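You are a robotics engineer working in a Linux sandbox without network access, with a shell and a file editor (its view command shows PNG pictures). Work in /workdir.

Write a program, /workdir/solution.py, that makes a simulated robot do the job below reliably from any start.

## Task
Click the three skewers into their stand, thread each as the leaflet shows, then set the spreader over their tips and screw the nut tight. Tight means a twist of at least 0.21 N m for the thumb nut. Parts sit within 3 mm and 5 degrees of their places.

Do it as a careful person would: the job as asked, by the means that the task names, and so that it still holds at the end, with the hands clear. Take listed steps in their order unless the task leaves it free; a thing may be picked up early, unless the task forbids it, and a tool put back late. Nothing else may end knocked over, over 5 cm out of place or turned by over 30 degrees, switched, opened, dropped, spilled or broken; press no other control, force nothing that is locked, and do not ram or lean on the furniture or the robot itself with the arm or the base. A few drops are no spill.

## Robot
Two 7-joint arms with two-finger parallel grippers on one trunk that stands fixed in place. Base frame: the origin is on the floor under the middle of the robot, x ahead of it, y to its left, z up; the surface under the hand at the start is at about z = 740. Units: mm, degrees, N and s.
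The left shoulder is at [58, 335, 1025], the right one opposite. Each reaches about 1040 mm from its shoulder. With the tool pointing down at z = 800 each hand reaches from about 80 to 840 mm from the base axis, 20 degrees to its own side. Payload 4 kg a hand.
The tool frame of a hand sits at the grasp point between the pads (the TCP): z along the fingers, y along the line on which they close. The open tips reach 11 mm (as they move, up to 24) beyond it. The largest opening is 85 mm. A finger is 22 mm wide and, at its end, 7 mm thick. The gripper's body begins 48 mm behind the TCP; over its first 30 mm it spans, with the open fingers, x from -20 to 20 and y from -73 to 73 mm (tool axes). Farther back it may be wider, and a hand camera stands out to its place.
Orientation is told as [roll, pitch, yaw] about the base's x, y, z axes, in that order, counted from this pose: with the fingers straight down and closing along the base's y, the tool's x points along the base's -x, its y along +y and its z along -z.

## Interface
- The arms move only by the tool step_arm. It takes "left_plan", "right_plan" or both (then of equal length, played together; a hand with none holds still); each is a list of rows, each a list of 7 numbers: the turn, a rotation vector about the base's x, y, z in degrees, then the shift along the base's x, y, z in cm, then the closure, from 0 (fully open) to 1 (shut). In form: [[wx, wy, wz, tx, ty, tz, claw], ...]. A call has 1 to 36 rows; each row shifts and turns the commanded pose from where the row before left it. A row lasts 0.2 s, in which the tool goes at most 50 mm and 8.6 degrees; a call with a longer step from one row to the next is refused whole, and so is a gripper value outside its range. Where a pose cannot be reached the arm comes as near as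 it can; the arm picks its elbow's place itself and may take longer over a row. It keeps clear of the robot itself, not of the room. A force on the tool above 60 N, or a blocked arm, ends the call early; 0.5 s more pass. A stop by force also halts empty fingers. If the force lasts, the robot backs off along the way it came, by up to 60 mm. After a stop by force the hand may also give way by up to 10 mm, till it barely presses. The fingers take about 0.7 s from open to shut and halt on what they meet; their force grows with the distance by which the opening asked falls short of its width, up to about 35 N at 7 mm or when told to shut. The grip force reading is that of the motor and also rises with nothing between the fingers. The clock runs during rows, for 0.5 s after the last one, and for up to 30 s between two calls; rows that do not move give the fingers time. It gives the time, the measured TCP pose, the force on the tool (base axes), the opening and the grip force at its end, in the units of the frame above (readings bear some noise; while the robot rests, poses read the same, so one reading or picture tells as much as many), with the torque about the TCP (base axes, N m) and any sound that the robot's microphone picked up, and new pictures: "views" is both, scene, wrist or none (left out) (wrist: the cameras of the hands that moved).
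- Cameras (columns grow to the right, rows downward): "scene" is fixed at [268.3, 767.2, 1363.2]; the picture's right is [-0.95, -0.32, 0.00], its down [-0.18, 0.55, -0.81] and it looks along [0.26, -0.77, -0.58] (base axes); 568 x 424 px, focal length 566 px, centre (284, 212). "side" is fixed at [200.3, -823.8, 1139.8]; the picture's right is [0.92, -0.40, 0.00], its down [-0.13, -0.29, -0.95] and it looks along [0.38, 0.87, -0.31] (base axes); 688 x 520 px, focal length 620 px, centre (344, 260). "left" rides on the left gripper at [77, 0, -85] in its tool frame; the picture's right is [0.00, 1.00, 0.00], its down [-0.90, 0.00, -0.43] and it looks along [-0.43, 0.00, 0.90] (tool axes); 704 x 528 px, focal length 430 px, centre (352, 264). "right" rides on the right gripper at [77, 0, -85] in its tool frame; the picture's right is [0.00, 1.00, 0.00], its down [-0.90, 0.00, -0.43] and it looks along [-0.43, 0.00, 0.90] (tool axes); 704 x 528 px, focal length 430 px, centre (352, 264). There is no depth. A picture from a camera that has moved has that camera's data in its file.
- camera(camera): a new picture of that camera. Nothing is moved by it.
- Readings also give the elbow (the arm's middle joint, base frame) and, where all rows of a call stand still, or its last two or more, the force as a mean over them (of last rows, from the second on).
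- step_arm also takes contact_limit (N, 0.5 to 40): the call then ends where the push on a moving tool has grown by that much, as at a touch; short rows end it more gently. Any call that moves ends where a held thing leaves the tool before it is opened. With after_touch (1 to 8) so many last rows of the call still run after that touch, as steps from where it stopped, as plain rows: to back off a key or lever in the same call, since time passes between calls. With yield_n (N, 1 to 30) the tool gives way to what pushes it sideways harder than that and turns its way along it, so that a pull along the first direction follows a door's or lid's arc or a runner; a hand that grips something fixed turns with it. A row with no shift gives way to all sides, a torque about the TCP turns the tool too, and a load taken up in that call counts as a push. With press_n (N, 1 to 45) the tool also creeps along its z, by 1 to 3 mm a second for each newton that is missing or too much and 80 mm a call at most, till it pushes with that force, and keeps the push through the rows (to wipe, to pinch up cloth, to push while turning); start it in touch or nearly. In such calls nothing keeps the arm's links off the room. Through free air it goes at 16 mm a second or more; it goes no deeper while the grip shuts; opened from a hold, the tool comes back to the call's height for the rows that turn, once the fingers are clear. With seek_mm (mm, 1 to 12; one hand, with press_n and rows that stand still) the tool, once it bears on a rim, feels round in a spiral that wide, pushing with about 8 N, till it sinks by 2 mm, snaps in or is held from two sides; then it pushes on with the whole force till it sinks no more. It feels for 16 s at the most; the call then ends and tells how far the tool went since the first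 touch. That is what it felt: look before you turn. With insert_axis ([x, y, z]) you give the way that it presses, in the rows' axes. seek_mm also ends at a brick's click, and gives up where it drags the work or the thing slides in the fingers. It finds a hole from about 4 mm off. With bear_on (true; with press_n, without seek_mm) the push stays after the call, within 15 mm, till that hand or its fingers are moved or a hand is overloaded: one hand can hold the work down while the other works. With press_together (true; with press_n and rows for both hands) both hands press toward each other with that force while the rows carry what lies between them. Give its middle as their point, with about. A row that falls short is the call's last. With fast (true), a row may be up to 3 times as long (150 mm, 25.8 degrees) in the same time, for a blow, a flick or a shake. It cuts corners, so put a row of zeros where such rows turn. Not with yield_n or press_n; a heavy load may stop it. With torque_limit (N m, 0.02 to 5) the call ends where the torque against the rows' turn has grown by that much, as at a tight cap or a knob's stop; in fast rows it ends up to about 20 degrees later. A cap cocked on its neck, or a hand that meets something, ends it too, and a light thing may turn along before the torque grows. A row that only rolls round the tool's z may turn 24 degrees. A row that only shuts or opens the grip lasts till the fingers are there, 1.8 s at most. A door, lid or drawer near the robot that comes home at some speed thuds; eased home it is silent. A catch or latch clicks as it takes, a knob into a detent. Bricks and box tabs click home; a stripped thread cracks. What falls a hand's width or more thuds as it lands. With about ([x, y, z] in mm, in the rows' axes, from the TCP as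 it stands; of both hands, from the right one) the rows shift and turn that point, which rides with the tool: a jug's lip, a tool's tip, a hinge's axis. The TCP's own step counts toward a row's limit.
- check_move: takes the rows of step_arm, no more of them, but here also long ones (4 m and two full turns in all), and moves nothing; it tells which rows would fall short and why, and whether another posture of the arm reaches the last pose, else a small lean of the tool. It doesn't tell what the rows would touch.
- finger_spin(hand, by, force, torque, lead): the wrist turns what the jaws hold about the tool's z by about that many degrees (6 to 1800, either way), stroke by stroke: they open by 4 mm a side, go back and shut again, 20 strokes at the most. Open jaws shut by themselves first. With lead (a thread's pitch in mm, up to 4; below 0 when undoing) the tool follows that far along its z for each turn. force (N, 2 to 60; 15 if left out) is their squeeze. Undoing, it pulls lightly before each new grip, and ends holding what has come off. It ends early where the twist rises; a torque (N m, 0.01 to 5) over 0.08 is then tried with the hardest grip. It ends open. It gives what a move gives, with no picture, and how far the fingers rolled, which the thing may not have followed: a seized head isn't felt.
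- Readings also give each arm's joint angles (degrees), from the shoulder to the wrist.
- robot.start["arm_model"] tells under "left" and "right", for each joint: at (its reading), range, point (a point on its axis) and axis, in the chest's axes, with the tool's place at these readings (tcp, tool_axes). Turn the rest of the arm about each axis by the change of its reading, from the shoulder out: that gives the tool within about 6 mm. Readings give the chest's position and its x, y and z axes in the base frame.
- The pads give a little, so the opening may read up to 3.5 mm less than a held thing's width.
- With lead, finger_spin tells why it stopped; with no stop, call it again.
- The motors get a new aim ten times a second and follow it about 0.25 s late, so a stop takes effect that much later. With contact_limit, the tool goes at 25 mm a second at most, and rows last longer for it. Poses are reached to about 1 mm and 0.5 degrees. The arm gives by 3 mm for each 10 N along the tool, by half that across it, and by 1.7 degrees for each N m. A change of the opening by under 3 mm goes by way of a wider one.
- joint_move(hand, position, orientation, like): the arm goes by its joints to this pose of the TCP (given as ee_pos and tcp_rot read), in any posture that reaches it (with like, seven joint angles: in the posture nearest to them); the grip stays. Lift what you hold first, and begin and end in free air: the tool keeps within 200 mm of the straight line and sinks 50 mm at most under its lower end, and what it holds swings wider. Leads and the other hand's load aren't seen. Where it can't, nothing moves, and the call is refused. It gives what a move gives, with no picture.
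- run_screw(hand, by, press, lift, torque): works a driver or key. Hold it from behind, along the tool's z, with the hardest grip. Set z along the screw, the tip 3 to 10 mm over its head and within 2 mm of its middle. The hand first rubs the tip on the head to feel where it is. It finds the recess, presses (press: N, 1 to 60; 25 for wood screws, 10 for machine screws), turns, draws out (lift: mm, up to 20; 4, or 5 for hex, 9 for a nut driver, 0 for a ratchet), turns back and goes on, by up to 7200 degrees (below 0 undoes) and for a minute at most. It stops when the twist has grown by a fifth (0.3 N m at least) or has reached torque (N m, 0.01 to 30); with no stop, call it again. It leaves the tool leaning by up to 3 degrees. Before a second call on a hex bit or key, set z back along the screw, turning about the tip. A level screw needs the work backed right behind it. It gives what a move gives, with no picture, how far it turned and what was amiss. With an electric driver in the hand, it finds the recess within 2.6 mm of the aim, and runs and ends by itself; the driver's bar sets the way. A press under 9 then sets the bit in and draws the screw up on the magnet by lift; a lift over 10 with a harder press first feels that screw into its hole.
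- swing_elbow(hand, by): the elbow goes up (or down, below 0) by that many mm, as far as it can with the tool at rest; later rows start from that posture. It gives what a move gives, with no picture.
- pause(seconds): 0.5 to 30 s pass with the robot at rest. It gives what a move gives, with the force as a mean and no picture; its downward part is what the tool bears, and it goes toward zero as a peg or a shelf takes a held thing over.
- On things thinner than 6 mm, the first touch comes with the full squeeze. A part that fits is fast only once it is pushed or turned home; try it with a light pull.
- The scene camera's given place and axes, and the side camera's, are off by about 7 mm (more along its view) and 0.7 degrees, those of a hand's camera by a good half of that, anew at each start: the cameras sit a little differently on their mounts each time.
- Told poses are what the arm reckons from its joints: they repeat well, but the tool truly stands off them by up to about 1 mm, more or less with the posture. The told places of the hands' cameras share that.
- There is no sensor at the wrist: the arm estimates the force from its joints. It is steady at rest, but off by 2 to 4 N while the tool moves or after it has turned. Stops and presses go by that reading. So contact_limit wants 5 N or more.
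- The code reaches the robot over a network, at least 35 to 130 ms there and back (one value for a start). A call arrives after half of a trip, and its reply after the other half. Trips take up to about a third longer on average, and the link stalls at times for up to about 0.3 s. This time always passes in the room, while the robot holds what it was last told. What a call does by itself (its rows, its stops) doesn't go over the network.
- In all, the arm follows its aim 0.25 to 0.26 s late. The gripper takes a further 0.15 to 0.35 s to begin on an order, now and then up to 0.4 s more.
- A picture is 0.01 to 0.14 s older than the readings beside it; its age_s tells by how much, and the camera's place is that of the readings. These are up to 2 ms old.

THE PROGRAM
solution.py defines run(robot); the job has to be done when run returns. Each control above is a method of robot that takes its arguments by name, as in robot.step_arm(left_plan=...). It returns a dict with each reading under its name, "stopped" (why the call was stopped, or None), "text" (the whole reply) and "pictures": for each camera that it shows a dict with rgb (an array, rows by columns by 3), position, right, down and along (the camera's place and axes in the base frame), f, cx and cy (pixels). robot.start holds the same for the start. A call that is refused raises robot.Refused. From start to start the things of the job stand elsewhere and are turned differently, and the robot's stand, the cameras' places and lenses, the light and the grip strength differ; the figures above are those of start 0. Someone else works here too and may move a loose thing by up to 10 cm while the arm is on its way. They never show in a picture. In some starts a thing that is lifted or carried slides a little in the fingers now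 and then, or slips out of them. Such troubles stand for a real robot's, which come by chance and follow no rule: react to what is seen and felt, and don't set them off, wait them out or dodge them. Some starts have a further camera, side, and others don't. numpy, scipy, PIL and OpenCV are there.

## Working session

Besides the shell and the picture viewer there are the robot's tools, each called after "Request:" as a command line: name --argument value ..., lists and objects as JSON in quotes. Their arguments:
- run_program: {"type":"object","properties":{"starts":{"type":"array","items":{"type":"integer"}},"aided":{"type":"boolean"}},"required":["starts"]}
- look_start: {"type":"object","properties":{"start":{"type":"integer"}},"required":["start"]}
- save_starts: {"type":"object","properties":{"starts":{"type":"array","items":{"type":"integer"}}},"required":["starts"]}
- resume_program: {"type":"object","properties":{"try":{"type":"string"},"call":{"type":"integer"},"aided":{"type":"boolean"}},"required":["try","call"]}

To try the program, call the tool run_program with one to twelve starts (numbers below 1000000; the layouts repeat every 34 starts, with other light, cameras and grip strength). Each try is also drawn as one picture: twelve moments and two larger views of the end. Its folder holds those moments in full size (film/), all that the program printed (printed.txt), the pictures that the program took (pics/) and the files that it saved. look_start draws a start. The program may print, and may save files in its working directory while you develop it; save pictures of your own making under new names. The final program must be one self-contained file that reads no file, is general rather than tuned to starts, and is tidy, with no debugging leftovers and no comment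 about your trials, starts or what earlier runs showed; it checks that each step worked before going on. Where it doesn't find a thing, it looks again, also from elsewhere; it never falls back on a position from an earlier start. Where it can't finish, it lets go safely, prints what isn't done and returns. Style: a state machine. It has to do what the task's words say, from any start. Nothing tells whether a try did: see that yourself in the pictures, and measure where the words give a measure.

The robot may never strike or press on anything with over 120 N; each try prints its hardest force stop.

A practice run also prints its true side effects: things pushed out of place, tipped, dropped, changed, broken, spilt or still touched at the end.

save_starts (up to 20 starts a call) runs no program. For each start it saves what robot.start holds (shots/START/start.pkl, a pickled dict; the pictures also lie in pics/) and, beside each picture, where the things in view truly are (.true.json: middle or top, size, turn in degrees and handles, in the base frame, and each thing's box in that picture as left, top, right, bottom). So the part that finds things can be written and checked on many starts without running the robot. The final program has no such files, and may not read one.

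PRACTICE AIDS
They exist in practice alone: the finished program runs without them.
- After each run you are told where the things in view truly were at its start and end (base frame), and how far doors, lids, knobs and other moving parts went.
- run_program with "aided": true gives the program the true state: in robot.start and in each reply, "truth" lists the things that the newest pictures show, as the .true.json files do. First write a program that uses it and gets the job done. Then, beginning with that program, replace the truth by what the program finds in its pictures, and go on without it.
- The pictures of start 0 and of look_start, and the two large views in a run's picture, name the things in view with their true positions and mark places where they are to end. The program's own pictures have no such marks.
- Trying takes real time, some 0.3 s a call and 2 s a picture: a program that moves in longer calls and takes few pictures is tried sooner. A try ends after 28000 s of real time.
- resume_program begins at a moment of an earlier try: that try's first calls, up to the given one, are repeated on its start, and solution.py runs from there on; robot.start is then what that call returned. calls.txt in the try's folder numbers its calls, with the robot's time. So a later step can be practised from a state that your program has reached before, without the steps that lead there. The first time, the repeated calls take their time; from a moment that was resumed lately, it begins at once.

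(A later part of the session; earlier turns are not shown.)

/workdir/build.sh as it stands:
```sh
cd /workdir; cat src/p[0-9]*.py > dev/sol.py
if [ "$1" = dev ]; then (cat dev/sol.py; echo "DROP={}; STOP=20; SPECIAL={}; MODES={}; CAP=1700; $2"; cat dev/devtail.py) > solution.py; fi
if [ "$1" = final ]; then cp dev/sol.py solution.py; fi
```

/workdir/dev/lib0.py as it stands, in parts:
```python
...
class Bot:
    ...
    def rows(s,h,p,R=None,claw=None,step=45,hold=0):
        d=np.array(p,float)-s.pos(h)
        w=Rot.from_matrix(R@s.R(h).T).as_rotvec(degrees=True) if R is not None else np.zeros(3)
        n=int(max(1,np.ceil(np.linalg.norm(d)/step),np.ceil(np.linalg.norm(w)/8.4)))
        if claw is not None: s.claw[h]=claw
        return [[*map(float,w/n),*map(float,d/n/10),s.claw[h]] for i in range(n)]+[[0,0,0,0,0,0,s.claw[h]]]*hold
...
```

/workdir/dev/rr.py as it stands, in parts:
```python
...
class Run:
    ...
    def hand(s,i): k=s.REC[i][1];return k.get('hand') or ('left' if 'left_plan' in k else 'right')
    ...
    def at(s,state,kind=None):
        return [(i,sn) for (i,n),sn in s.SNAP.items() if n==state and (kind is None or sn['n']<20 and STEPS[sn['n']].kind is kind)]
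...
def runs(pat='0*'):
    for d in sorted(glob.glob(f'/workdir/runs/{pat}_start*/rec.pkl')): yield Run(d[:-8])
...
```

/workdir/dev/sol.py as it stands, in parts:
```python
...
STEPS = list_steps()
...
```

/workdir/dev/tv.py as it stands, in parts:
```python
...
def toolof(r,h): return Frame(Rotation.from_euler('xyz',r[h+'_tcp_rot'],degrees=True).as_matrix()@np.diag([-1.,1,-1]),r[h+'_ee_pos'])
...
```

Request:
run_program --starts '[0,1,2,3,4,5,6,7,8]' --aided true

```text
start 0: the program ran to its end; ended at 127 s after 63 calls; force stops 0; side effects: none; picture: runs/017_start0/film.png
truly, at the start (base frame, mm): skewer stand middle [581.0, 50.0, 817.0], turned -90.0 degrees; sausage round middle [362.0, 175.0, 750.0], turned 7.0 degrees; sausage round middle [429.0, -69.0, 750.0], turned -59.0 degrees; sausage round middle [504.0, 235.0, 756.0], turned -27.0 degrees; green pepper square middle [443.0, 122.0, 745.0], turned -179.0 degrees; green pepper square middle [621.0, 192.0, 751.0], turned 79.0 degrees; green pepper square middle [400.0, 285.0, 745.0], turned 18.0 degrees; curled shrimp middle [313.0, -33.0, 747.0], turned -19.0 degrees; curled shrimp middle [613.0, -137.0, 753.0], turned -61.0 degrees; curled shrimp middle [427.0, 52.0, 747.0], turned 80.0 degrees; red onion square middle [817.0, -274.0, 746.0], turned 115.0 degrees; red onion square middle [487.0, -213.0, 746.0], turned 22.0 degrees; red onion square middle [511.0, -69.0, 752.0], turned 30.0 degrees; cherry tomato middle [715.0, -137.0, 758.0], turned 69.0 degrees; cherry tomato middle [397.0, -134.0, 752.0], turned 64.0 degrees; cherry tomato middle [699.0, -71.0, 758.0], turned -81.0 degrees
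truly, at the end (base frame, mm): skewer stand middle [581.0, 51.0, 817.0], turned -93.0 degrees; sausage round middle [362.0, 175.0, 750.0], turned 7.0 degrees; sausage round middle [429.0, -69.0, 750.0], turned -59.0 degrees; sausage round middle [625.0, 98.0, 758.0], turned -59.0 degrees; green pepper square middle [443.0, 122.0, 745.0], turned -179.0 degrees; green pepper square middle [621.0, 193.0, 751.0], turned 79.0 degrees; green pepper square middle [400.0, 285.0, 745.0], turned 18.0 degrees; curled shrimp middle [313.0, -33.0, 747.0], turned -19.0 degrees; curled shrimp middle [613.0, -137.0, 753.0], turned -61.0 degrees; curled shrimp middle [427.0, 52.0, 747.0], turned 80.0 degrees; red onion square middle [817.0, -274.0, 746.0], turned 115.0 degrees; red onion square middle [487.0, -213.0, 746.0], turned 22.0 degrees; red onion square middle [511.0, -69.0, 752.0], turned 30.0 degrees; cherry tomato middle [715.0, -137.0, 758.0], turned 69.0 degrees; cherry tomato middle [397.0, -134.0, 752.0], turned 64.0 degrees; cherry tomato middle [699.0, -71.0, 758.0], turned -81.0 degrees
sausage (90, -90) down 60 left spin 15 cost 0.4
grip 13 t0 r45 F1 [581.0, 50.0, 817.0] -90.0 | lift t0 r45 F-10 [580.0, 50.0, 830.0] -90.0 | 20 t19 r45 F-13 | 25 t24 r46 F-13 | 30 t29 r66 F-12 | 35 t34 r66 F-12 | 40 t39 r66 F-12 | 45 t44 r66 F-13 | 50 t49 r66 F-11 | 55 t53 r67 F-12 | 60 t54 r74 F-10 | end t0 r65 F2 [581.0, 51.0, 817.0] -93.0 |

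start 1: the program ran to its end; ended at 125 s after 61 calls; force stops 0; side effects: none; picture: runs/017_start1/film.png
truly, at the start (base frame, mm): skewer stand middle [631.0, 50.0, 817.0], turned -90.0 degrees; sausage round middle [613.0, 185.0, 756.0], turned -173.0 degrees; sausage round middle [589.0, 277.0, 755.0], turned 119.0 degrees; sausage round middle [467.0, 209.0, 750.0], turned 177.0 degrees; green pepper square middle [454.0, 75.0, 745.0], turned 99.0 degrees; green pepper square middle [487.0, 325.0, 745.0], turned -70.0 degrees; green pepper square middle [677.0, 184.0, 751.0], turned -81.0 degrees; curled shrimp middle [582.0, -219.0, 747.0], turned 29.0 degrees; curled shrimp middle [649.0, -235.0, 747.0], turned 66.0 degrees; curled shrimp middle [554.0, -97.0, 753.0], turned -92.0 degrees; red onion square middle [792.0, -269.0, 746.0], turned -35.0 degrees; red onion square middle [505.0, -277.0, 746.0], turned -107.0 degrees; red onion square middle [464.0, -145.0, 746.0], turned 166.0 degrees; cherry tomato middle [720.0, -208.0, 752.0], turned -177.0 degrees; cherry tomato middle [455.0, 5.0, 752.0], turned 143.0 degrees; cherry tomato middle [630.0, -70.0, 758.0], turned 52.0 degrees
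truly, at the end (base frame, mm): skewer stand middle [631.0, 49.0, 817.0], turned -74.0 degrees; sausage round middle [613.0, 185.0, 756.0], turned -173.0 degrees; sausage round middle [589.0, 277.0, 755.0], turned 119.0 degrees; sausage round middle [467.0, 209.0, 750.0], turned 177.0 degrees; green pepper square middle [454.0, 75.0, 745.0], turned 99.0 degrees; green pepper square middle [487.0, 325.0, 745.0], turned -70.0 degrees; green pepper square middle [572.0, 25.0, 753.0], turned -74.0 degrees; curled shrimp middle [582.0, -219.0, 747.0], turned 29.0 degrees; curled shrimp middle [649.0, -235.0, 747.0], turned 66.0 degrees; curled shrimp middle [554.0, -97.0, 753.0], turned -92.0 degrees; red onion square middle [792.0, -269.0, 746.0], turned -35.0 degrees; red onion square middle [505.0, -277.0, 746.0], turned -107.0 degrees; red onion square middle [464.0, -145.0, 746.0], turned 166.0 degrees; cherry tomato middle [720.0, -208.0, 752.0], turned -177.0 degrees; cherry tomato middle [455.0, 5.0, 752.0], turned 143.0 degrees; cherry tomato middle [630.0, -70.0, 758.0], turned 52.0 degrees
pepper (90, -90) down 180 left spin 30 cost 0.6
grip 13 t0 r30 F1 [631.0, 50.0, 817.0] -90.0 | lift t0 r30 F-13 [631.0, 50.0, 820.0] -90.0 | 20 t18 r32 F-12 | 25 t23 r32 F-13 | 30 t28 r37 F-13 | 35 t32 r67 F-13 | 40 t35 r72 F-10 | 45 t39 r72 F-4 | 50 t44 r72 F-1 | 55 t50 r72 F2 | 60 t55 r71 F4 | end t0 r66 F1 [631.0, 49.0, 817.0] -74.0 |

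start 2: the program ran to its end; ended at 122 s after 59 calls; force stops 0; side effects: none; picture: runs/017_start2/film.png
truly, at the start (base frame, mm): skewer stand middle [591.0, 102.0, 817.0], turned -88.0 degrees; sausage round middle [501.0, 329.0, 755.0], turned -21.0 degrees; sausage round middle [581.0, 293.0, 756.0], turned 168.0 degrees; sausage round middle [460.0, 84.0, 750.0], turned 4.0 degrees; green pepper square middle [635.0, 261.0, 751.0], turned 74.0 degrees; green pepper square middle [341.0, 308.0, 745.0], turned 40.0 degrees; green pepper square middle [428.0, 348.0, 745.0], turned 100.0 degrees; curled shrimp middle [417.0, 31.0, 747.0], turned -2.0 degrees; curled shrimp middle [616.0, -31.0, 753.0], turned 61.0 degrees; curled shrimp middle [765.0, -202.0, 747.0], turned 114.0 degrees; red onion square middle [603.0, -102.0, 752.0], turned -75.0 degrees; red onion square middle [615.0, -191.0, 746.0], turned 145.0 degrees; red onion square middle [488.0, -163.0, 746.0], turned -77.0 degrees; cherry tomato middle [698.0, -84.0, 758.0], turned -94.0 degrees; cherry tomato middle [521.0, -37.0, 758.0], turned 175.0 degrees; cherry tomato middle [720.0, -31.0, 758.0], turned -162.0 degrees
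truly, at the end (base frame, mm): skewer stand middle [590.0, 100.0, 817.0], turned -131.0 degrees; sausage round middle [501.0, 329.0, 755.0], turned -21.0 degrees; sausage round middle [581.0, 293.0, 756.0], turned 168.0 degrees; sausage round middle [460.0, 84.0, 750.0], turned 4.0 degrees; green pepper square middle [635.0, 261.0, 751.0], turned 74.0 degrees; green pepper square middle [341.0, 308.0, 745.0], turned 40.0 degrees; green pepper square middle [428.0, 348.0, 745.0], turned 100.0 degrees; curled shrimp middle [550.0, 52.0, 755.0], turned -129.0 degrees; curled shrimp middle [616.0, -31.0, 753.0], turned 61.0 degrees; curled shrimp middle [765.0, -202.0, 747.0], turned 114.0 degrees; red onion square middle [603.0, -102.0, 752.0], turned -75.0 degrees; red onion square middle [615.0, -191.0, 746.0], turned 145.0 degrees; red onion square middle [488.0, -163.0, 746.0], turned -77.0 degrees; cherry tomato middle [698.0, -84.0, 758.0], turned -94.0 degrees; cherry tomato middle [521.0, -37.0, 758.0], turned 175.0 degrees; cherry tomato middle [720.0, -31.0, 758.0], turned -162.0 degrees
shrimp (90, -90) down -58 left spin -75 cost 1.3
grip 13 t0 r44 F0 [591.0, 102.0, 817.0] -88.0 | lift t0 r44 F-13 [591.0, 102.0, 820.0] -88.0 | 20 t19 r47 F-2 | 25 t24 r46 F-4 | 30 t29 r64 F-4 | 35 t34 r64 F-4 | 40 t39 r64 F-3 | 45 t44 r63 F-2 | 50 t49 r64 F-2 | 55 t54 r63 F-2 | 60 t59 r63 F-1 | end t0 r64 F0 [590.0, 100.0, 817.0] -131.0 |

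start 3: the program ran to its end; ended at 128 s after 59 calls; force stops 0; side effects: none; picture: runs/017_start3/film.png
truly, at the start (base frame, mm): skewer stand middle [631.0, 100.0, 817.0], turned -90.0 degrees; sausage round middle [618.0, 243.0, 756.0], turned -67.0 degrees; sausage round middle [397.0, 169.0, 750.0], turned -164.0 degrees; sausage round middle [605.0, 298.0, 756.0], turned -2.0 degrees; green pepper square middle [478.0, 306.0, 745.0], turned 167.0 degrees; green pepper square middle [677.0, 296.0, 751.0], turned -90.0 degrees; green pepper square middle [470.0, 178.0, 745.0], turned 113.0 degrees; curled shrimp middle [400.0, -75.0, 747.0], turned 141.0 degrees; curled shrimp middle [555.0, -19.0, 753.0], turned 86.0 degrees; curled shrimp middle [430.0, 24.0, 747.0], turned -167.0 degrees; red onion square middle [679.0, -188.0, 746.0], turned 29.0 degrees; red onion square middle [765.0, -198.0, 746.0], turned 160.0 degrees; red onion square middle [553.0, -101.0, 752.0], turned -26.0 degrees; cherry tomato middle [747.0, -68.0, 758.0], turned 2.0 degrees; cherry tomato middle [471.0, -59.0, 752.0], turned 153.0 degrees; cherry tomato middle [819.0, -211.0, 752.0], turned 127.0 degrees
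truly, at the end (base frame, mm): skewer stand middle [632.0, 99.0, 817.0], turned -93.0 degrees; sausage round middle [618.0, 243.0, 756.0], turned -67.0 degrees; sausage round middle [397.0, 169.0, 750.0], turned -164.0 degrees; sausage round middle [605.0, 298.0, 756.0], turned -2.0 degrees; green pepper square middle [478.0, 306.0, 745.0], turned 167.0 degrees; green pepper square middle [677.0, 296.0, 751.0], turned -90.0 degrees; green pepper square middle [470.0, 178.0, 745.0], turned 113.0 degrees; curled shrimp middle [400.0, -75.0, 747.0], turned 141.0 degrees; curled shrimp middle [555.0, -21.0, 753.0], turned 86.0 degrees; curled shrimp middle [430.0, 24.0, 747.0], turned -167.0 degrees; red onion square middle [679.0, -188.0, 746.0], turned 29.0 degrees; red onion square middle [765.0, -198.0, 746.0], turned 160.0 degrees; red onion square middle [665.0, 156.0, 754.0], turned -111.0 degrees; cherry tomato middle [747.0, -68.0, 758.0], turned 2.0 degrees; cherry tomato middle [471.0, -59.0, 752.0], turned 153.0 degrees; cherry tomato middle [819.0, -211.0, 752.0], turned 127.0 degrees
onion (90, -90) down 60 left spin 30 cost 0.5
grip 13 t0 r29 F0 [631.0, 100.0, 817.0] -90.0 | lift t0 r29 F-14 [631.0, 100.0, 820.0] -90.0 | 20 t19 r29 F-13 | 25 t24 r30 F-14 | 30 t29 r55 F-15 | 35 t34 r66 F-15 | 40 t39 r66 F-14 | 45 t44 r67 F-14 | 50 t49 r67 F-14 | 55 t53 r68 F-14 | 60 t59 r68 F-13 | end t0 r66 F-0 [632.0, 99.0, 817.0] -93.0 |

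start 4: the program crashed; ended at 107 s after 54 calls; force stops 0; side effects: grill foot is still touched; picture: runs/017_start4/film.png
truly, at the start (base frame, mm): skewer stand middle [631.0, 100.0, 817.0], turned -90.0 degrees; sausage round middle [428.0, 170.0, 750.0], turned -98.0 degrees; sausage round middle [609.0, 221.0, 756.0], turned 37.0 degrees; sausage round middle [532.0, 334.0, 754.0], turned 76.0 degrees; green pepper square middle [628.0, 315.0, 751.0], turned -112.0 degrees; green pepper square middle [685.0, 329.0, 749.0], turned 73.0 degrees; green pepper square middle [455.0, 311.0, 745.0], turned 160.0 degrees; curled shrimp middle [708.0, -62.0, 753.0], turned 22.0 degrees; curled shrimp middle [622.0, -206.0, 747.0], turned -96.0 degrees; curled shrimp middle [487.0, -123.0, 747.0], turned -82.0 degrees; red onion square middle [674.0, 225.0, 752.0], turned 152.0 degrees; red onion square middle [484.0, 50.0, 746.0], turned 63.0 degrees; red onion square middle [457.0, -27.0, 746.0], turned -147.0 degrees; cherry tomato middle [417.0, 70.0, 752.0], turned 54.0 degrees; cherry tomato middle [554.0, -96.0, 758.0], turned 125.0 degrees; cherry tomato middle [741.0, -173.0, 752.0], turned 38.0 degrees
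truly, at the end (base frame, mm): skewer stand middle [565.0, 61.0, 850.0], turned -68.0 degrees; sausage round middle [428.0, 170.0, 750.0], turned -98.0 degrees; sausage round middle [609.0, 221.0, 756.0], turned 37.0 degrees; sausage round middle [532.0, 334.0, 754.0], turned 76.0 degrees; green pepper square middle [628.0, 315.0, 751.0], turned -112.0 degrees; green pepper square middle [685.0, 329.0, 749.0], turned 73.0 degrees; green pepper square middle [455.0, 311.0, 745.0], turned 160.0 degrees; curled shrimp middle [708.0, -62.0, 753.0], turned 22.0 degrees; curled shrimp middle [622.0, -206.0, 747.0], turned -96.0 degrees; curled shrimp middle [487.0, -123.0, 747.0], turned -82.0 degrees; red onion square middle [674.0, 225.0, 752.0], turned 152.0 degrees; red onion square middle [484.0, 50.0, 746.0], turned 63.0 degrees; red onion square middle [457.0, -27.0, 746.0], turned -147.0 degrees; cherry tomato middle [577.0, 102.0, 801.0], turned -62.0 degrees; cherry tomato middle [554.0, -96.0, 758.0], turned 125.0 degrees; cherry tomato middle [741.0, -173.0, 752.0], turned 38.0 degrees
tomato (90, -90) down 180 left spin 30 cost 0.6
grip 13 t0 r30 F2 [631.0, 100.0, 817.0] -90.0 | lift t0 r29 F-12 [630.0, 101.0, 830.0] -90.0 | 20 t19 r29 F-12 | 25 t24 r29 F-12 | 30 t21 r33 F-11 | 35 t26 r34 F-9 | 40 t31 r34 F-1 | Traceback (most recent call last):
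  File "<frozen runpy>", line 203, in _run_module_as_main
  File "<frozen runpy>", line 88, in _run_code
  File "solution.py", line 1941, in run
    arm.move(tools[k], stride=10); tell(5 * k - 5)
    ~~~~~~~~^^^^^^^^^^^^^^^^^^^^^
  File "solution.py", line 1436, in move
    raise Setback(f"the {self.side} arm fell short")
<run_path>.Setback: the left arm fell short

start 5: the program ran to its end; ended at 134 s after 62 calls; force stops 0; side effects: none; picture: runs/017_start5/film.png
truly, at the start (base frame, mm): skewer stand middle [641.0, 50.0, 817.0], turned -95.0 degrees; sausage round middle [441.0, 11.0, 750.0], turned -171.0 degrees; sausage round middle [441.0, 234.0, 750.0], turned -126.0 degrees; sausage round middle [576.0, 174.0, 756.0], turned -90.0 degrees; green pepper square middle [598.0, -144.0, 751.0], turned -16.0 degrees; green pepper square middle [677.0, 246.0, 751.0], turned -90.0 degrees; green pepper square middle [633.0, 189.0, 751.0], turned -176.0 degrees; curled shrimp middle [528.0, -108.0, 752.0], turned -132.0 degrees; curled shrimp middle [793.0, -257.0, 747.0], turned 163.0 degrees; curled shrimp middle [513.0, -43.0, 747.0], turned -98.0 degrees; red onion square middle [684.0, -127.0, 752.0], turned 51.0 degrees; red onion square middle [437.0, 79.0, 746.0], turned 154.0 degrees; red onion square middle [518.0, -214.0, 746.0], turned -157.0 degrees; cherry tomato middle [718.0, -257.0, 752.0], turned -172.0 degrees; cherry tomato middle [629.0, -241.0, 752.0], turned -131.0 degrees; cherry tomato middle [807.0, -170.0, 758.0], turned 164.0 degrees
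truly, at the end (base frame, mm): skewer stand middle [640.0, 50.0, 817.0], turned -129.0 degrees; sausage round middle [441.0, 11.0, 750.0], turned -171.0 degrees; sausage round middle [441.0, 234.0, 750.0], turned -126.0 degrees; sausage round middle [576.0, 174.0, 756.0], turned -90.0 degrees; green pepper square middle [598.0, -144.0, 751.0], turned -16.0 degrees; green pepper square middle [677.0, 246.0, 751.0], turned -90.0 degrees; green pepper square middle [633.0, 189.0, 751.0], turned -176.0 degrees; curled shrimp middle [528.0, -108.0, 752.0], turned -132.0 degrees; curled shrimp middle [793.0, -257.0, 747.0], turned 163.0 degrees; curled shrimp middle [513.0, -43.0, 747.0], turned -98.0 degrees; red onion square middle [684.0, -127.0, 752.0], turned 51.0 degrees; red onion square middle [437.0, 79.0, 746.0], turned 154.0 degrees; red onion square middle [518.0, -214.0, 746.0], turned -157.0 degrees; cherry tomato middle [718.0, -257.0, 752.0], turned -172.0 degrees; cherry tomato middle [629.0, -241.0, 752.0], turned -131.0 degrees; cherry tomato middle [807.0, -170.0, 758.0], turned 164.0 degrees
nut (90, -90) down -65 left spin -75 cost 1.4
grip 13 t0 F2 [641.0, 50.0, 817.0] -95.0 | lift t0 F-13 [640.0, 50.0, 819.0] -94.0 | 20 t19 F-0 | 25 t24 F-2 | 30 t29 F-1 | 35 t34 F-2 | 40 t39 F-1 | 45 t44 F-1 | 50 t49 F-2 | 55 t54 F-1 | 60 t59 F-0 | end t0 F0 [640.0, 50.0, 817.0] -129.0 |

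start 6: the program crashed; ended at 129 s after 61 calls; force stops 0; side effects: grill foot is still touched; picture: runs/017_start6/film.png
truly, at the start (base frame, mm): skewer stand middle [631.0, 50.0, 817.0], turned -90.0 degrees; sausage round middle [487.0, 241.0, 750.0], turned -145.0 degrees; sausage round middle [574.0, 171.0, 756.0], turned 59.0 degrees; sausage round middle [643.0, 251.0, 756.0], turned 47.0 degrees; green pepper square middle [568.0, 259.0, 751.0], turned -44.0 degrees; green pepper square middle [456.0, 35.0, 745.0], turned 131.0 degrees; green pepper square middle [437.0, 104.0, 745.0], turned -175.0 degrees; curled shrimp middle [545.0, -159.0, 753.0], turned -61.0 degrees; curled shrimp middle [665.0, -81.0, 753.0], turned -5.0 degrees; curled shrimp middle [454.0, -186.0, 747.0], turned 38.0 degrees; red onion square middle [785.0, -144.0, 752.0], turned -86.0 degrees; red onion square middle [527.0, -225.0, 746.0], turned -176.0 degrees; red onion square middle [398.0, 27.0, 746.0], turned 72.0 degrees; cherry tomato middle [567.0, -79.0, 758.0], turned 57.0 degrees; cherry tomato middle [730.0, -214.0, 752.0], turned -47.0 degrees; cherry tomato middle [870.0, -212.0, 752.0], turned -53.0 degrees
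truly, at the end (base frame, mm): skewer stand middle [633.0, 47.0, 817.0], turned -99.0 degrees; sausage round middle [487.0, 241.0, 750.0], turned -145.0 degrees; sausage round middle [563.0, 141.0, 757.0], turned -134.0 degrees; sausage round middle [632.0, 73.0, 758.0], turned 40.0 degrees; green pepper square middle [567.0, 259.0, 751.0], turned -44.0 degrees; green pepper square middle [456.0, 35.0, 745.0], turned 131.0 degrees; green pepper square middle [437.0, 104.0, 745.0], turned -175.0 degrees; curled shrimp middle [545.0, -159.0, 753.0], turned -61.0 degrees; curled shrimp middle [665.0, -81.0, 753.0], turned -5.0 degrees; curled shrimp middle [454.0, -186.0, 747.0], turned 38.0 degrees; red onion square middle [785.0, -144.0, 752.0], turned -86.0 degrees; red onion square middle [527.0, -225.0, 746.0], turned -176.0 degrees; red onion square middle [398.0, 27.0, 746.0], turned 72.0 degrees; cherry tomato middle [567.0, -79.0, 758.0], turned 57.0 degrees; cherry tomato middle [730.0, -214.0, 752.0], turned -47.0 degrees; cherry tomato middle [870.0, -212.0, 752.0], turned -53.0 degrees
sausage (180,) down 60 left spin 15 cost 1.1
grip 13 t0 r25 F1 [631.0, 50.0, 817.0] -90.0 | lift t0 r25 F-12 [631.0, 50.0, 820.0] -90.0 | 20 t0 r49 F-10 | 25 t0 r56 F-10 | 30 t1 r62 F-11 | 35 t0 r66 F-10 | 40 t0 r72 F-10 | 45 t4 r73 F-7 | 50 t1 r80 F-6 | 55 t3 r81 F-2 | 60 t6 F5 | Traceback (most recent call last):
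  File "<frozen runpy>", line 203, in _run_module_as_main
  File "<frozen runpy>", line 88, in _run_code
  File "solution.py", line 1943, in run
    arm.move(*tools[:0:-1], tools[0] + UP * 3, tools[0], stride=10); arm.set_opening(30); tell('end'); arm.move(arm.raised(arm.aim))
    ~~~~~~~~^^^^^^^^^^^^^^^^^^^^^^^^^^^^^^^^^^^^^^^^^^^^^^^^^^^^^^^
  File "solution.py", line 1436, in move
    raise Setback(f"the {self.side} arm fell short")
<run_path>.Setback: the left arm fell short

start 7: the program ran to its end; ended at 132 s after 64 calls; force stops 0; side effects: none; picture: runs/017_start7/film.png
truly, at the start (base frame, mm): skewer stand middle [581.0, 50.0, 817.0], turned -90.0 degrees; sausage round middle [479.0, -80.0, 756.0], turned 41.0 degrees; sausage round middle [431.0, 84.0, 750.0], turned 50.0 degrees; sausage round middle [398.0, 281.0, 750.0], turned -140.0 degrees; green pepper square middle [499.0, 188.0, 751.0], turned 113.0 degrees; green pepper square middle [627.0, 246.0, 751.0], turned -90.0 degrees; green pepper square middle [627.0, 184.0, 751.0], turned -81.0 degrees; curled shrimp middle [383.0, -82.0, 747.0], turned 69.0 degrees; curled shrimp middle [695.0, -237.0, 747.0], turned -38.0 degrees; curled shrimp middle [747.0, -99.0, 753.0], turned 63.0 degrees; red onion square middle [617.0, -99.0, 752.0], turned 8.0 degrees; red onion square middle [428.0, 200.0, 746.0], turned -127.0 degrees; red onion square middle [578.0, -211.0, 746.0], turned -130.0 degrees; cherry tomato middle [761.0, -215.0, 752.0], turned -161.0 degrees; cherry tomato middle [485.0, -153.0, 758.0], turned -159.0 degrees; cherry tomato middle [575.0, 163.0, 758.0], turned -88.0 degrees
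truly, at the end (base frame, mm): skewer stand middle [580.0, 51.0, 817.0], turned -81.0 degrees; sausage round middle [479.0, -80.0, 756.0], turned 41.0 degrees; sausage round middle [431.0, 84.0, 750.0], turned 50.0 degrees; sausage round middle [398.0, 281.0, 750.0], turned -140.0 degrees; green pepper square middle [499.0, 188.0, 751.0], turned 113.0 degrees; green pepper square middle [548.0, 45.0, 753.0], turned -81.0 degrees; green pepper square middle [627.0, 184.0, 751.0], turned -81.0 degrees; curled shrimp middle [383.0, -82.0, 747.0], turned 69.0 degrees; curled shrimp middle [695.0, -237.0, 747.0], turned -38.0 degrees; curled shrimp middle [747.0, -99.0, 753.0], turned 63.0 degrees; red onion square middle [617.0, -99.0, 752.0], turned 8.0 degrees; red onion square middle [428.0, 200.0, 746.0], turned -127.0 degrees; red onion square middle [578.0, -211.0, 746.0], turned -130.0 degrees; cherry tomato middle [761.0, -215.0, 752.0], turned -161.0 degrees; cherry tomato middle [485.0, -153.0, 758.0], turned -159.0 degrees; cherry tomato middle [575.0, 163.0, 758.0], turned -88.0 degrees
pepper (180,) down 180 right spin -30 cost 1.7
grip 13 t0 r32 F-0 [581.0, 50.0, 817.0] -90.0 | lift t1 r32 F-14 [582.0, 50.0, 832.0] -90.0 | 20 t2 r58 F-14 | 25 t1 r65 F-13 | 30 t1 r70 F-14 | 35 t1 r76 F-14 | 40 t2 r79 F-13 | 45 t1 F-12 | 50 t1 F-14 | 55 t4 F-12 | 60 t0 F-13 | end t0 r33 F0 [580.0, 51.0, 817.0] -81.0 |

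start 8: the program crashed; ended at 122 s after 60 calls; force stops 1, the hardest at 71 N; side effects: grill foot is still touched; picture: runs/017_start8/film.png
truly, at the start (base frame, mm): skewer stand middle [573.0, 51.0, 817.0], turned -93.0 degrees; sausage round middle [413.0, -11.0, 750.0], turned -100.0 degrees; sausage round middle [394.0, 145.0, 750.0], turned 136.0 degrees; sausage round middle [516.0, 257.0, 756.0], turned 74.0 degrees; green pepper square middle [373.0, 81.0, 745.0], turned -160.0 degrees; green pepper square middle [612.0, 258.0, 751.0], turned -87.0 degrees; green pepper square middle [615.0, 196.0, 751.0], turned -78.0 degrees; curled shrimp middle [386.0, -108.0, 747.0], turned -45.0 degrees; curled shrimp middle [542.0, -223.0, 747.0], turned -74.0 degrees; curled shrimp middle [412.0, -213.0, 747.0], turned 146.0 degrees; red onion square middle [729.0, -273.0, 746.0], turned 145.0 degrees; red onion square middle [696.0, -104.0, 752.0], turned -88.0 degrees; red onion square middle [652.0, -266.0, 746.0], turned -166.0 degrees; cherry tomato middle [619.0, -193.0, 752.0], turned 116.0 degrees; cherry tomato middle [689.0, -212.0, 752.0], turned -120.0 degrees; cherry tomato middle [564.0, -117.0, 758.0], turned 42.0 degrees
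truly, at the end (base frame, mm): skewer stand middle [580.0, 46.0, 817.0], turned -88.0 degrees; sausage round middle [413.0, -11.0, 750.0], turned -100.0 degrees; sausage round middle [394.0, 145.0, 750.0], turned 136.0 degrees; sausage round middle [516.0, 257.0, 756.0], turned 74.0 degrees; green pepper square middle [373.0, 81.0, 745.0], turned -160.0 degrees; green pepper square middle [612.0, 258.0, 751.0], turned -87.0 degrees; green pepper square middle [615.0, 196.0, 751.0], turned -78.0 degrees; curled shrimp middle [386.0, -108.0, 747.0], turned -45.0 degrees; curled shrimp middle [634.0, 76.0, 754.0], turned 31.0 degrees; curled shrimp middle [412.0, -213.0, 747.0], turned 146.0 degrees; red onion square middle [729.0, -274.0, 746.0], turned 145.0 degrees; red onion square middle [712.0, -178.0, 752.0], turned -75.0 degrees; red onion square middle [665.0, -286.0, 746.0], turned -123.0 degrees; cherry tomato middle [636.0, -278.0, 752.0], turned 91.0 degrees; cherry tomato middle [701.0, -264.0, 752.0], turned -129.0 degrees; cherry tomato middle [586.0, -218.0, 758.0], turned 53.0 degrees
shrimp (180,) down -63 right spin -15 cost 1.5
grip 13 t0 r58 F0 [572.0, 51.0, 817.0] -93.0 | lift t0 r58 F-11 [571.0, 50.0, 817.0] -91.0 | 20 t0 r61 F-8 | 25 t0 r64 F-12 | 30 t0 r70 F-9 | 35 t0 r78 F-4 | 40 t0 r85 F-6 | 45 t0 r90 F-6 | 50 t0 r98 F-2 | 55 t0 F2 | 60 t0 F8 | Traceback (most recent call last):
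  File "<frozen runpy>", line 203, in _run_module_as_main
  File "<frozen runpy>", line 88, in _run_code
  File "solution.py", line 1943, in run
    arm.move(*tools[:0:-1], tools[0] + UP * 3, tools[0], stride=10); arm.set_opening(30); tell('end'); arm.move(arm.raised(arm.aim))
    ~~~~~~~~^^^^^^^^^^^^^^^^^^^^^^^^^^^^^^^^^^^^^^^^^^^^^^^^^^^^^^^
  File "solution.py", line 1431, in move
    raise Setback(f"the {self.side} arm was stopped: {self.reply['stopped']}")
<run_path>.Setback: the right arm was stopped: stopped in row 4 (right hand): the force on the tool passed its limit at 71 N (the readings are from after the stop); the commanded pose is now the measured one
```

```bash
cd /workdir; sh build.sh dev "CAP=1900"; ls runs/017_start0; sed -n 33,45p runs/017_start0/calls.txt | cut -c1-250; for d in runs/009* runs/012* runs/013* runs/015* runs/016*; do grep -v '^   #' $d/log.txt | awk -v d=$d '/INJECTED/{inj=1} /SETBACK.*left the fingers/{ if(!inj) printf "%s:%s ", substr(d,6), $4; inj=0}'; done
```

```text
calls.txt
film
film.png
pics
printed.txt
solution.py
33 82.7 s step_arm
34 84.0 s step_arm
35 85.4 s step_arm
36 86.2 s step_arm
37 87.8 s step_arm
38 89.3 s step_arm
39 90.7 s step_arm
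40 91.7 s step_arm
41 93.6 s step_arm
42 94.6 s step_arm
43 96.0 s step_arm
44 97.2 s step_arm
45 98.5 s step_arm
009_start170:skewer 009_start171:skewer 009_start202:shrimp 012_start239:nut 012_start252:shrimp 012_start252:onion 012_start268:shrimp 012_start268:shrimp 013_start272:shrimp 013_start292:tomato 015_start311:pepper 015_start311:nut 015_start317:nut 015_start317:nut 015_start317:nut 015_start317:nut 015_start317:nut 015_start317:nut 015_start322:nut 015_start330:skewer 016_start358:sausage 016_start362:nut 
```

View /workdir/runs/017_start4/film.png

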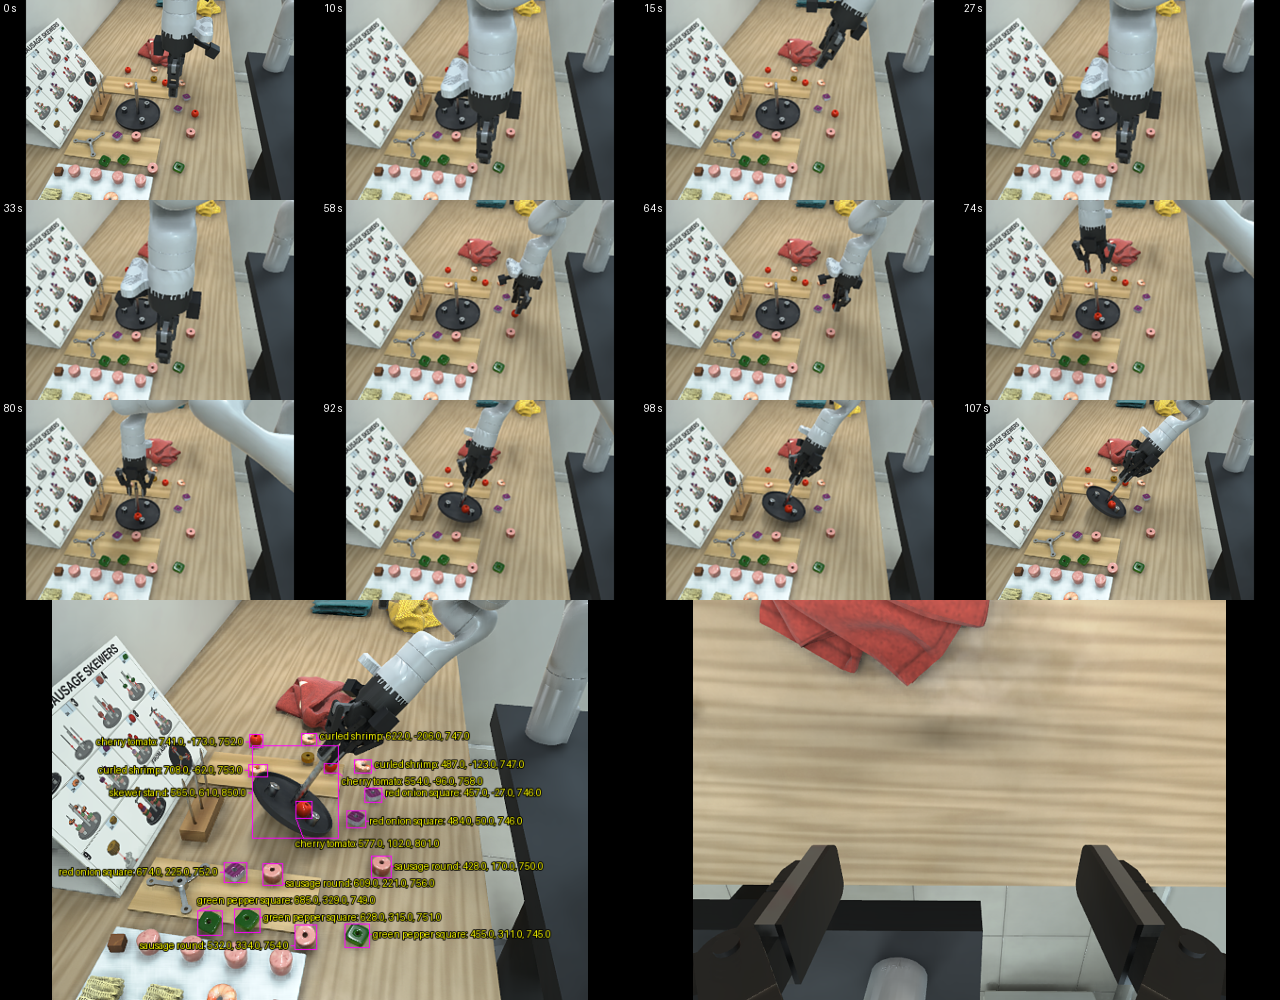

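```bash
cd /workdir; for d in runs/012_start239 runs/015_start311 runs/015_start317 runs/015_start322 runs/016_start362; do echo $d; grep -m1 -B9 -A2 "SETBACK the nut left" $d/log.txt | grep -v track_stand | sed -E 's/ j \[[^]]*\]//; s/; the commanded.*//' | cut -c1-170; done
```

```text
runs/012_start239
  measure: from nut [446.5  -7.4 747.8] yaw 0.6 lean 0.2 s0.90 TRUE  -> [446.5  -7.8 748. ] yaw 1.9 lean 0.0 | fits ([446.5  -7.8 748. ] yaw 1.9 lean 0.0 s0.98)
== take [19 nut] cpu 110
  grasp left cost 1.78 [446.5  -7.8 768.3] yaw 105.0 lean 0.0 open 54.9 thing [446.5  -7.8 748. ] yaw 1.9 lean 0.0 hold z 20.3
   #370 852.8 l n1 [446.3, -7.9, 798.4] F [-2.2, -0.5, -0.8] op 55.2 
   #371 854.6 l n6 contact_limit=8 [446.0, -8.1, 768.0] F [-0.7, -0.2, -0.1] op 55.2 
   #372 856.6 l n1 [445.9, -8.1, 768.1] F [-0.6, -0.1, 0.3] op 29.2 
   #373 857.8 l n3 [446.5, -8.4, 804.2] F [-0.7, -0.5, -0.5] op 22.1 
== carry [19 nut] cpu 110
   #374 858.9 l n10 [447.2, -9.2, 822.4] F [-0.5, -0.2, 0.6] op 0.0 {'stopped': 'stopped in row 2 (left hand): the held thing left the tool; '}
!! SETBACK the nut left the fingers
== recover [19 nut] cpu 110
   #375 860.7 l n6 [446.1, -7.2, 931.4] F [-0.1, 0.4, -0.8] op 0.0 
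runs/015_start311
== take [19 nut] cpu 116
  grasp right cost 6.09 [ 744.6 -157.1  775.5] yaw 180.0 lean 20.0 to -0 open 54.9 thing [ 747.5 -157.1  754. ] yaw -1.9 lean 0.0 hold z 21.5  
   #360 813.0 r n2 [744.1, -157.0, 805.2] F [-0.8, 1.9, -0.3] op 55.5 
   #361 814.8 r n6 contact_limit=8 [744.7, -156.5, 775.4] F [0.3, -0.4, 1.3] op 55.5 
   #362 816.2 r n1 [744.6, -156.8, 775.8] F [0.2, -0.7, 1.0] op 29.1 
   #363 817.4 r n3 [744.3, -156.8, 811.9] F [1.0, -0.5, 0.2] op 29.1 
== carry [19 nut] cpu 116
== set_down [19 nut] cpu 116
   #364 820.1 r n22 [664.7, -91.4, 939.4] F [0.1, 0.7, -1.9] op 0.0 {'stopped': 'stopped in row 10 (right hand): the held thing left the tool', 'heard': 'thud'}
!! SETBACK the nut left the fingers
== recover [19 nut] cpu 116
== search [19 nut] cpu 116
runs/015_start317
== take [19 nut] cpu 134
  grasp right cost 8.21 [ 789.9 -311.5  769.5] yaw -135.0 lean 20.0 to 45 open 54.9 thing [ 791.9 -309.5  748. ] yaw -1.8 lean 0.0 hold z 21.5  
   #411 938.0 r n2 [790.0, -312.3, 799.4] F [0.6, 1.8, -0.7] op 55.2 
   #412 939.8 r n6 contact_limit=8 [790.9, -312.1, 769.6] F [0.6, -1.5, 1.1] op 55.2 
   #413 941.1 r n1 [790.7, -311.6, 769.4] F [0.6, -1.9, -0.1] op 28.8 
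   #414 942.3 r n3 [789.9, -311.4, 805.1] F [1.1, -1.5, 0.0] op 28.8 
== carry [19 nut] cpu 134
== set_down [19 nut] cpu 134
   #415 944.6 r n17 [790.7, -310.9, 940.1] F [2.1, -2.0, 2.0] op 0.0 {'stopped': 'stopped in row 8 (right hand): the held thing left the tool;'}
!! SETBACK the nut left the fingers
== recover [19 nut] cpu 134
== search [19 nut] cpu 134
runs/015_start322
   #358 808.5 r n5 [747.9, -93.4, 823.4] F [0.4, 1.8, -0.9] op 60.0 
   #359 809.7 r n3 views=wrist [748.0, -93.4, 823.8] F [0.2, 0.8, -1.0] op 60.0 
  measure: from nut [749.3 -92.2 753.6] yaw -0.6 lean 15.6 to -76 s0.86 TRUE  -> [749.4 -93.8 752.8] yaw -4.1 lean 5.0 to -35 | fits ([749.3 -93.8 752.8] yaw -5.3 lean 5.
== take [19 nut] cpu 112
  grasp right cost 6.22 [748.  -94.7 774.4] yaw 175.0 lean 15.8 to 4 open 54.9 thing [749.4 -93.8 752.8] yaw -4.1 lean 5.0 to -35 hold z 21.5  
   #360 816.4 r n3 [747.5, -95.0, 805.4] F [1.0, 0.2, 1.2] op 55.2 
   #361 818.4 r n7 contact_limit=8 [747.9, -94.7, 773.9] F [-1.1, 0.2, 0.6] op 55.2 
   #362 820.3 r n1 [747.9, -94.7, 774.4] F [-0.7, 0.4, 0.3] op 29.6 
   #363 821.7 r n3 [747.6, -94.6, 810.4] F [-0.5, -0.3, -1.4] op 0.0 
!! SETBACK the nut left the fingers
== recover [19 nut] cpu 112
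   #364 822.5 r n7 [747.8, -94.5, 810.1] F [-1.1, 1.3, -0.2] op 0.0 {'stopped': 'stopped in row 1 (right hand): the held thing left the tool;'}
runs/016_start362
   #604 1518.6 l n6 [608.1, -79.3, 822.7] F [-0.6, 1.8, 0.8] op 59.6 
   #605 1519.7 l n3 views=wrist [608.1, -79.2, 822.6] F [0.0, 1.5, 0.6] op 59.6 
  measure: from nut [609.9 -78.9 753.9] yaw -4.7 lean 0.4 s0.94 TRUE  -> [610.  -78.6 754. ] yaw -4.6 lean 0.0 | fits ([610.  -78.6 754. ] yaw -4.6 lean 0.0 s0.91)
== take [19 nut] cpu 342
  grasp left cost 2.98 [610.  -78.6 774.3] yaw -165.0 lean 0.0 open 54.9 thing [610.  -78.6 754. ] yaw -4.6 lean 0.0 hold z 20.3  
   #606 1525.6 l n2 [608.9, -78.0, 803.8] F [0.7, 0.6, 1.9] op 54.8 
   #607 1527.4 l n6 contact_limit=8 [609.0, -78.5, 774.7] F [1.5, 0.7, -0.6] op 54.8 
   #608 1529.2 l n1 [609.1, -78.3, 774.9] F [1.1, 1.1, -1.7] op 29.1 
   #609 1530.4 l n3 [608.9, -78.3, 810.8] F [0.3, 0.6, -1.4] op 0.0 
!! SETBACK the nut left the fingers
== recover [19 nut] cpu 342
   #610 1531.2 l n7 [609.4, -78.2, 810.7] F [-0.6, 1.0, 0.7] op 0.0 {'stopped': 'stopped in row 2 (left hand): the held thing left the tool; '}
```

```bash
cd /workdir/dev; cat > t81.py <<'EOF'
from rr import *
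S=collections.defaultdict(list)
for pat in ('009','012','013','014','015','016'):
  for r in runs(pat):
    for i,sn in r.at('take'):
        if sn['n']>=20: continue
        kind=STEPS[sn['n']].kind
        for k in range(i+1,min(i+9,len(r.REC)-3)):
            h=r.hand(k);rows=r.REC[k][1].get(h+'_plan',[])
            if len(rows)==1 and rows[0][6]==1 and not any(rows[0][:6]):
                a,b,c,d=(r.REC[j][2] for j in range(k-1,k+3))
                if b[h+'_opening']>3: S[kind.name].append((r.name,round(b['time']-a['time'],1),a[h+'_opening'],b[h+'_opening'],b[h+'_gripper_force'],c[h+'_opening'],c[h+'_gripper_force'],d[h+'_opening'],round(toolof(b,h).lean),round(b[h+'_ee_pos'][2],1)))
                break
for x in S['nut']: print(*x,'LOST' if x[7]<20 else '',end=' | ')
print()
for k,v in S.items(): print(k,len(v),sorted(collections.Counter(x[1] for x in v).items()),[(x[0],x[1],x[5]) for x in v if x[5]<x[3]-2])
EOF
python t81.py
```

```text
179 2.0 55.2 29.2 39.8 29.2 39.7 29.2 0 769.6  | 179 2.0 55.6 29.2 40.3 29.2 39.9 29.2 0 768.7  | 188 1.8 55.3 28.3 36.8 28.3 36.6 28.3 0 774.0  | 198 1.6 55.1 28.3 32.2 28.3 31.6 28.3 0 774.1  | 200 1.9 55.2 28.8 32.4 28.8 31.5 28.8 0 768.2  | 202 1.4 55.3 28.4 37.1 28.4 37.2 28.4 0 767.9  | 239 1.9 55.2 28.3 36.1 28.3 35.6 28.3 10 775.2  | 239 2.0 55.2 29.2 35.7 22.1 1.7 0.0 0 768.1 LOST | 240 1.8 55.2 28.3 38.9 28.3 38.3 28.3 0 774.4  | 256 1.9 55.2 28.4 26.5 28.4 26.9 28.4 0 773.7  | 260 1.4 55.2 29.2 20.7 29.2 20.9 29.2 0 773.8  | 268 1.9 55.3 28.8 35.0 28.8 34.7 28.8 0 768.5  | 271 1.7 55.1 29.2 26.9 29.2 26.9 29.2 0 774.3  | 272 1.6 55.1 29.3 26.4 29.3 27.0 29.3 0 767.8  | 276 1.9 55.1 28.9 24.4 28.9 24.7 0.0 0 773.8 LOST | 276 1.9 54.8 28.9 24.9 28.9 24.4 28.9 9 765.6  | 276 1.4 55.1 29.2 24.4 29.2 24.8 29.2 9 765.1  |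 276 1.9 55.1 29.2 24.8 29.2 25.2 29.2 8 765.4  | 276 1.8 55.1 28.9 24.7 28.9 25.1 28.9 7 765.8  | 276 1.8 55.1 28.9 24.7 28.9 24.6 28.9 9 766.5  | 289 1.4 55.2 28.4 42.6 28.4 42.5 0.0 0 767.7 LOST | 289 1.3 55.2 29.1 43.3 29.1 42.8 29.1 8 765.0  | 289 1.4 55.2 29.1 42.7 29.1 42.4 29.1 0 768.1  | 289 1.9 55.2 29.1 43.0 29.1 43.1 29.1 8 764.8  | 289 1.4 55.2 29.6 42.3 29.6 42.7 29.6 9 767.6  | 289 1.8 54.8 29.1 43.0 29.1 43.2 29.1 7 765.4  | 290 1.9 55.0 28.9 21.2 28.9 20.2 28.9 0 773.5  | 300 2.0 55.1 28.4 34.5 28.4 35.1 0.0 0 774.4 LOST | 300 1.4 55.1 29.2 34.5 29.2 35.1 29.2 0 774.1  | 304 2.3 55.2 28.3 24.6 28.3 25.0 28.3 0 768.0  | 277 1.3 54.9 29.0 43.2 29.0 42.8 29.0 17 775.0  | 277 1.4 55.3 29.0 43.2 29.0 43.2 29.0 40 775.1  | 277 2.6 55.3 30.1 42.1 30.1 42.7 30.1 60 762.6  | 277 1.8 54.9 30.1 42.1 29.7 42.3 29.7 46 765.4  | 277 1.4 55.3 28.3 42.6 28.3 42.5 28.3 45 764.7  | 277 1.8 55.3 28.7 43.4 28.7 42.5 28.7 0 768.0  | 279 1.9 55.2 29.3 21.2 29.3 20.9 29.3 0 768.1  | 279 1.4 55.2 29.3 20.7 29.3 20.7 29.3 0 767.6  | 306 1.4 55.1 29.1 21.8 29.1 21.9 29.1 0 768.4  | 309 1.4 55.2 29.3 27.4 29.3 27.6 29.3 0 774.5  | 311 1.4 55.5 29.1 34.5 29.1 35.0 0.0 20 775.8 LOST | 311 1.4 55.2 28.8 34.4 28.8 34.5 28.8 60 762.6  | 311 1.4 54.9 28.5 35.1 28.5 34.6 28.5 42 764.6  | 311 1.4 55.2 28.5 34.9 28.5 34.8 28.5 0 768.7  | 313 1.8 55.3 29.0 27.8 29.0 27.6 29.0 0 768.0  | 316 1.9 55.4 28.9 33.6 28.9 34.0 28.9 0 768.1  | 317 1.3 54.9 28.8 24.8 28.8 25.1 28.8 40 767.8  | 317 1.5 55.2 29.1 24.5 29.1 24.5 29.1 20 769.2  | 317 1.3 55.7 29.1 24.8 29.1 24.9 28.8 20 769.2  | 317 1.3 55.2 28.8 24.6 28.8 24.3 0.0 20 769.4 LOST | 317 2.1 55.2 28.8 25.3 28.8 24.5 28.8 60 761.7  | 317 1.8 55.2 28.8 24.1 28.8 24.7 28.8 40 766.1  | 317 1.8 55.2 29.1 25.3 29.1 25.1 29.1 30 768.6  | 317 1.7 54.9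 29.1 24.5 29.1 25.1 29.1 30 768.7  | 317 1.3 55.2 29.1 25.4 8.7 1.3 0.0 17 770.3 LOST | 317 1.8 54.9 28.3 24.7 28.3 25.5 28.3 20 769.4  | 317 1.9 55.2 28.3 24.8 28.3 24.8 28.3 20 769.2  | 317 1.9 55.2 28.3 25.2 28.3 24.7 28.3 30 769.0  | 317 1.9 55.2 28.3 24.9 28.3 24.5 28.3 20 769.2  | 317 1.4 55.2 26.0 24.6 0.0 19.0 0.0 30 770.1 LOST | 317 1.8 55.2 29.1 25.0 29.1 24.8 29.1 20 768.7  | 317 1.3 55.2 29.1 25.7 29.1 24.7 0.0 20 769.5 LOST | 317 1.3 55.2 29.1 24.6 29.1 25.1 29.1 20 769.7  | 317 1.8 54.9 29.1 25.0 29.1 25.2 29.1 20 769.2  | 317 1.4 54.9 29.1 24.9 29.1 24.9 29.1 30 769.1  | 317 1.3 55.2 25.5 25.0 0.0 19.0 0.0 45 765.5 LOST | 317 1.3 54.9 25.5 25.1 0.0 16.3 0.0 45 765.2 LOST | 321 2.0 55.2 28.8 40.8 28.8 41.1 28.8 0 773.9  | 322 1.9 55.2 29.6 32.4 0.0 20.9 0.0 16 774.4 LOST | 322 1.9 55.2 28.8 32.3 28.8 32.4 28.8 20 775.3  | 322 2.0 55.2 28.8 32.4 28.8 32.2 28.8 0 768.4  | 325 1.2 55.3 28.9 38.5 28.9 38.8 28.9 0 767.9  | 327 1.3 54.9 29.1 32.6 29.1 32.9 29.1 0 767.9  | 330 2.1 55.1 28.4 37.1 28.4 36.8 28.4 0 769.7  | 334 1.6 55.2 28.4 36.7 28.4 36.5 28.4 0 774.3  | 340 1.6 55.3 29.2 33.6 29.2 33.8 29.2 0 768.0  | 345 1.7 54.7 29.3 38.0 29.3 37.6 29.3 20 775.5  | 345 1.4 55.3 29.3 38.1 29.3 37.9 29.3 0 767.5  | 354 1.4 55.2 29.1 27.4 29.1 27.7 29.1 0 768.5  | 362 1.8 54.8 29.1 40.2 0.0 22.0 0.0 0 774.9 LOST | 362 1.9 54.8 28.4 39.5 28.4 39.4 28.4 0 774.4  | 
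skewer 200 [(1.1, 1), (1.2, 24), (1.3, 43), (1.4, 104), (1.5, 16), (1.6, 3), (1.7, 1), (1.8, 3), (1.9, 1), (2.1, 2), (2.2, 1), (5.6, 1)] [('280', 1.4, 0.0), ('280', 1.4, 0.0)]
sausage 193 [(1.1, 1), (1.2, 2), (1.3, 16), (1.4, 40), (1.5, 11), (1.6, 8), (1.7, 14), (1.8, 23), (1.9, 58), (2.0, 14), (2.1, 5), (2.3, 1)] []
pepper 175 [(1.2, 2), (1.3, 13), (1.4, 42), (1.5, 7), (1.6, 8), (1.7, 17), (1.8, 19), (1.9, 55), (2.0, 10), (2.1, 1), (2.4, 1)] [('282', 2.0, 0.0), ('311', 1.9, 23.7)]
shrimp 173 [(1.1, 1), (1.2, 2), (1.3, 7), (1.4, 17), (1.5, 5), (1.6, 7), (1.7, 14), (1.8, 30), (1.9, 70), (2.0, 14), (2.1, 6)] [('202', 1.3, 0.0), ('240', 1.6, 12.4), ('268', 1.9, 0.0), ('268', 1.9, 0.0), ('272', 1.8, 27.5), ('348', 1.2, 12.8)]
onion 136 [(1.2, 1), (1.3, 14), (1.4, 39), (1.5, 9), (1.6, 4), (1.7, 9), (1.8, 15), (1.9, 34), (2.0, 7), (2.1, 3), (2.3, 1)] []
tomato 110 [(1.2, 2), (1.3, 11), (1.4, 39), (1.5, 9), (1.6, 4), (1.7, 4), (1.8, 14), (1.9, 20), (2.0, 4), (2.1, 2), (2.3, 1)] []
spreader 41 [(1.2, 2), (1.3, 3), (1.4, 6), (1.5, 2), (1.6, 4), (1.7, 1), (1.8, 7), (1.9, 13), (2.0, 2), (2.2, 1)] []
nut 81 [(1.2, 1), (1.3, 11), (1.4, 20), (1.5, 1), (1.6, 4), (1.7, 3), (1.8, 14), (1.9, 17), (2.0, 6), (2.1, 2), (2.3, 1), (2.6, 1)] [('239', 2.0, 22.1), ('317', 1.3, 8.7), ('317', 1.4, 0.0), ('317', 1.3, 0.0), ('317', 1.3, 0.0), ('322', 1.9, 0.0), ('362', 1.8, 0.0)]
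```

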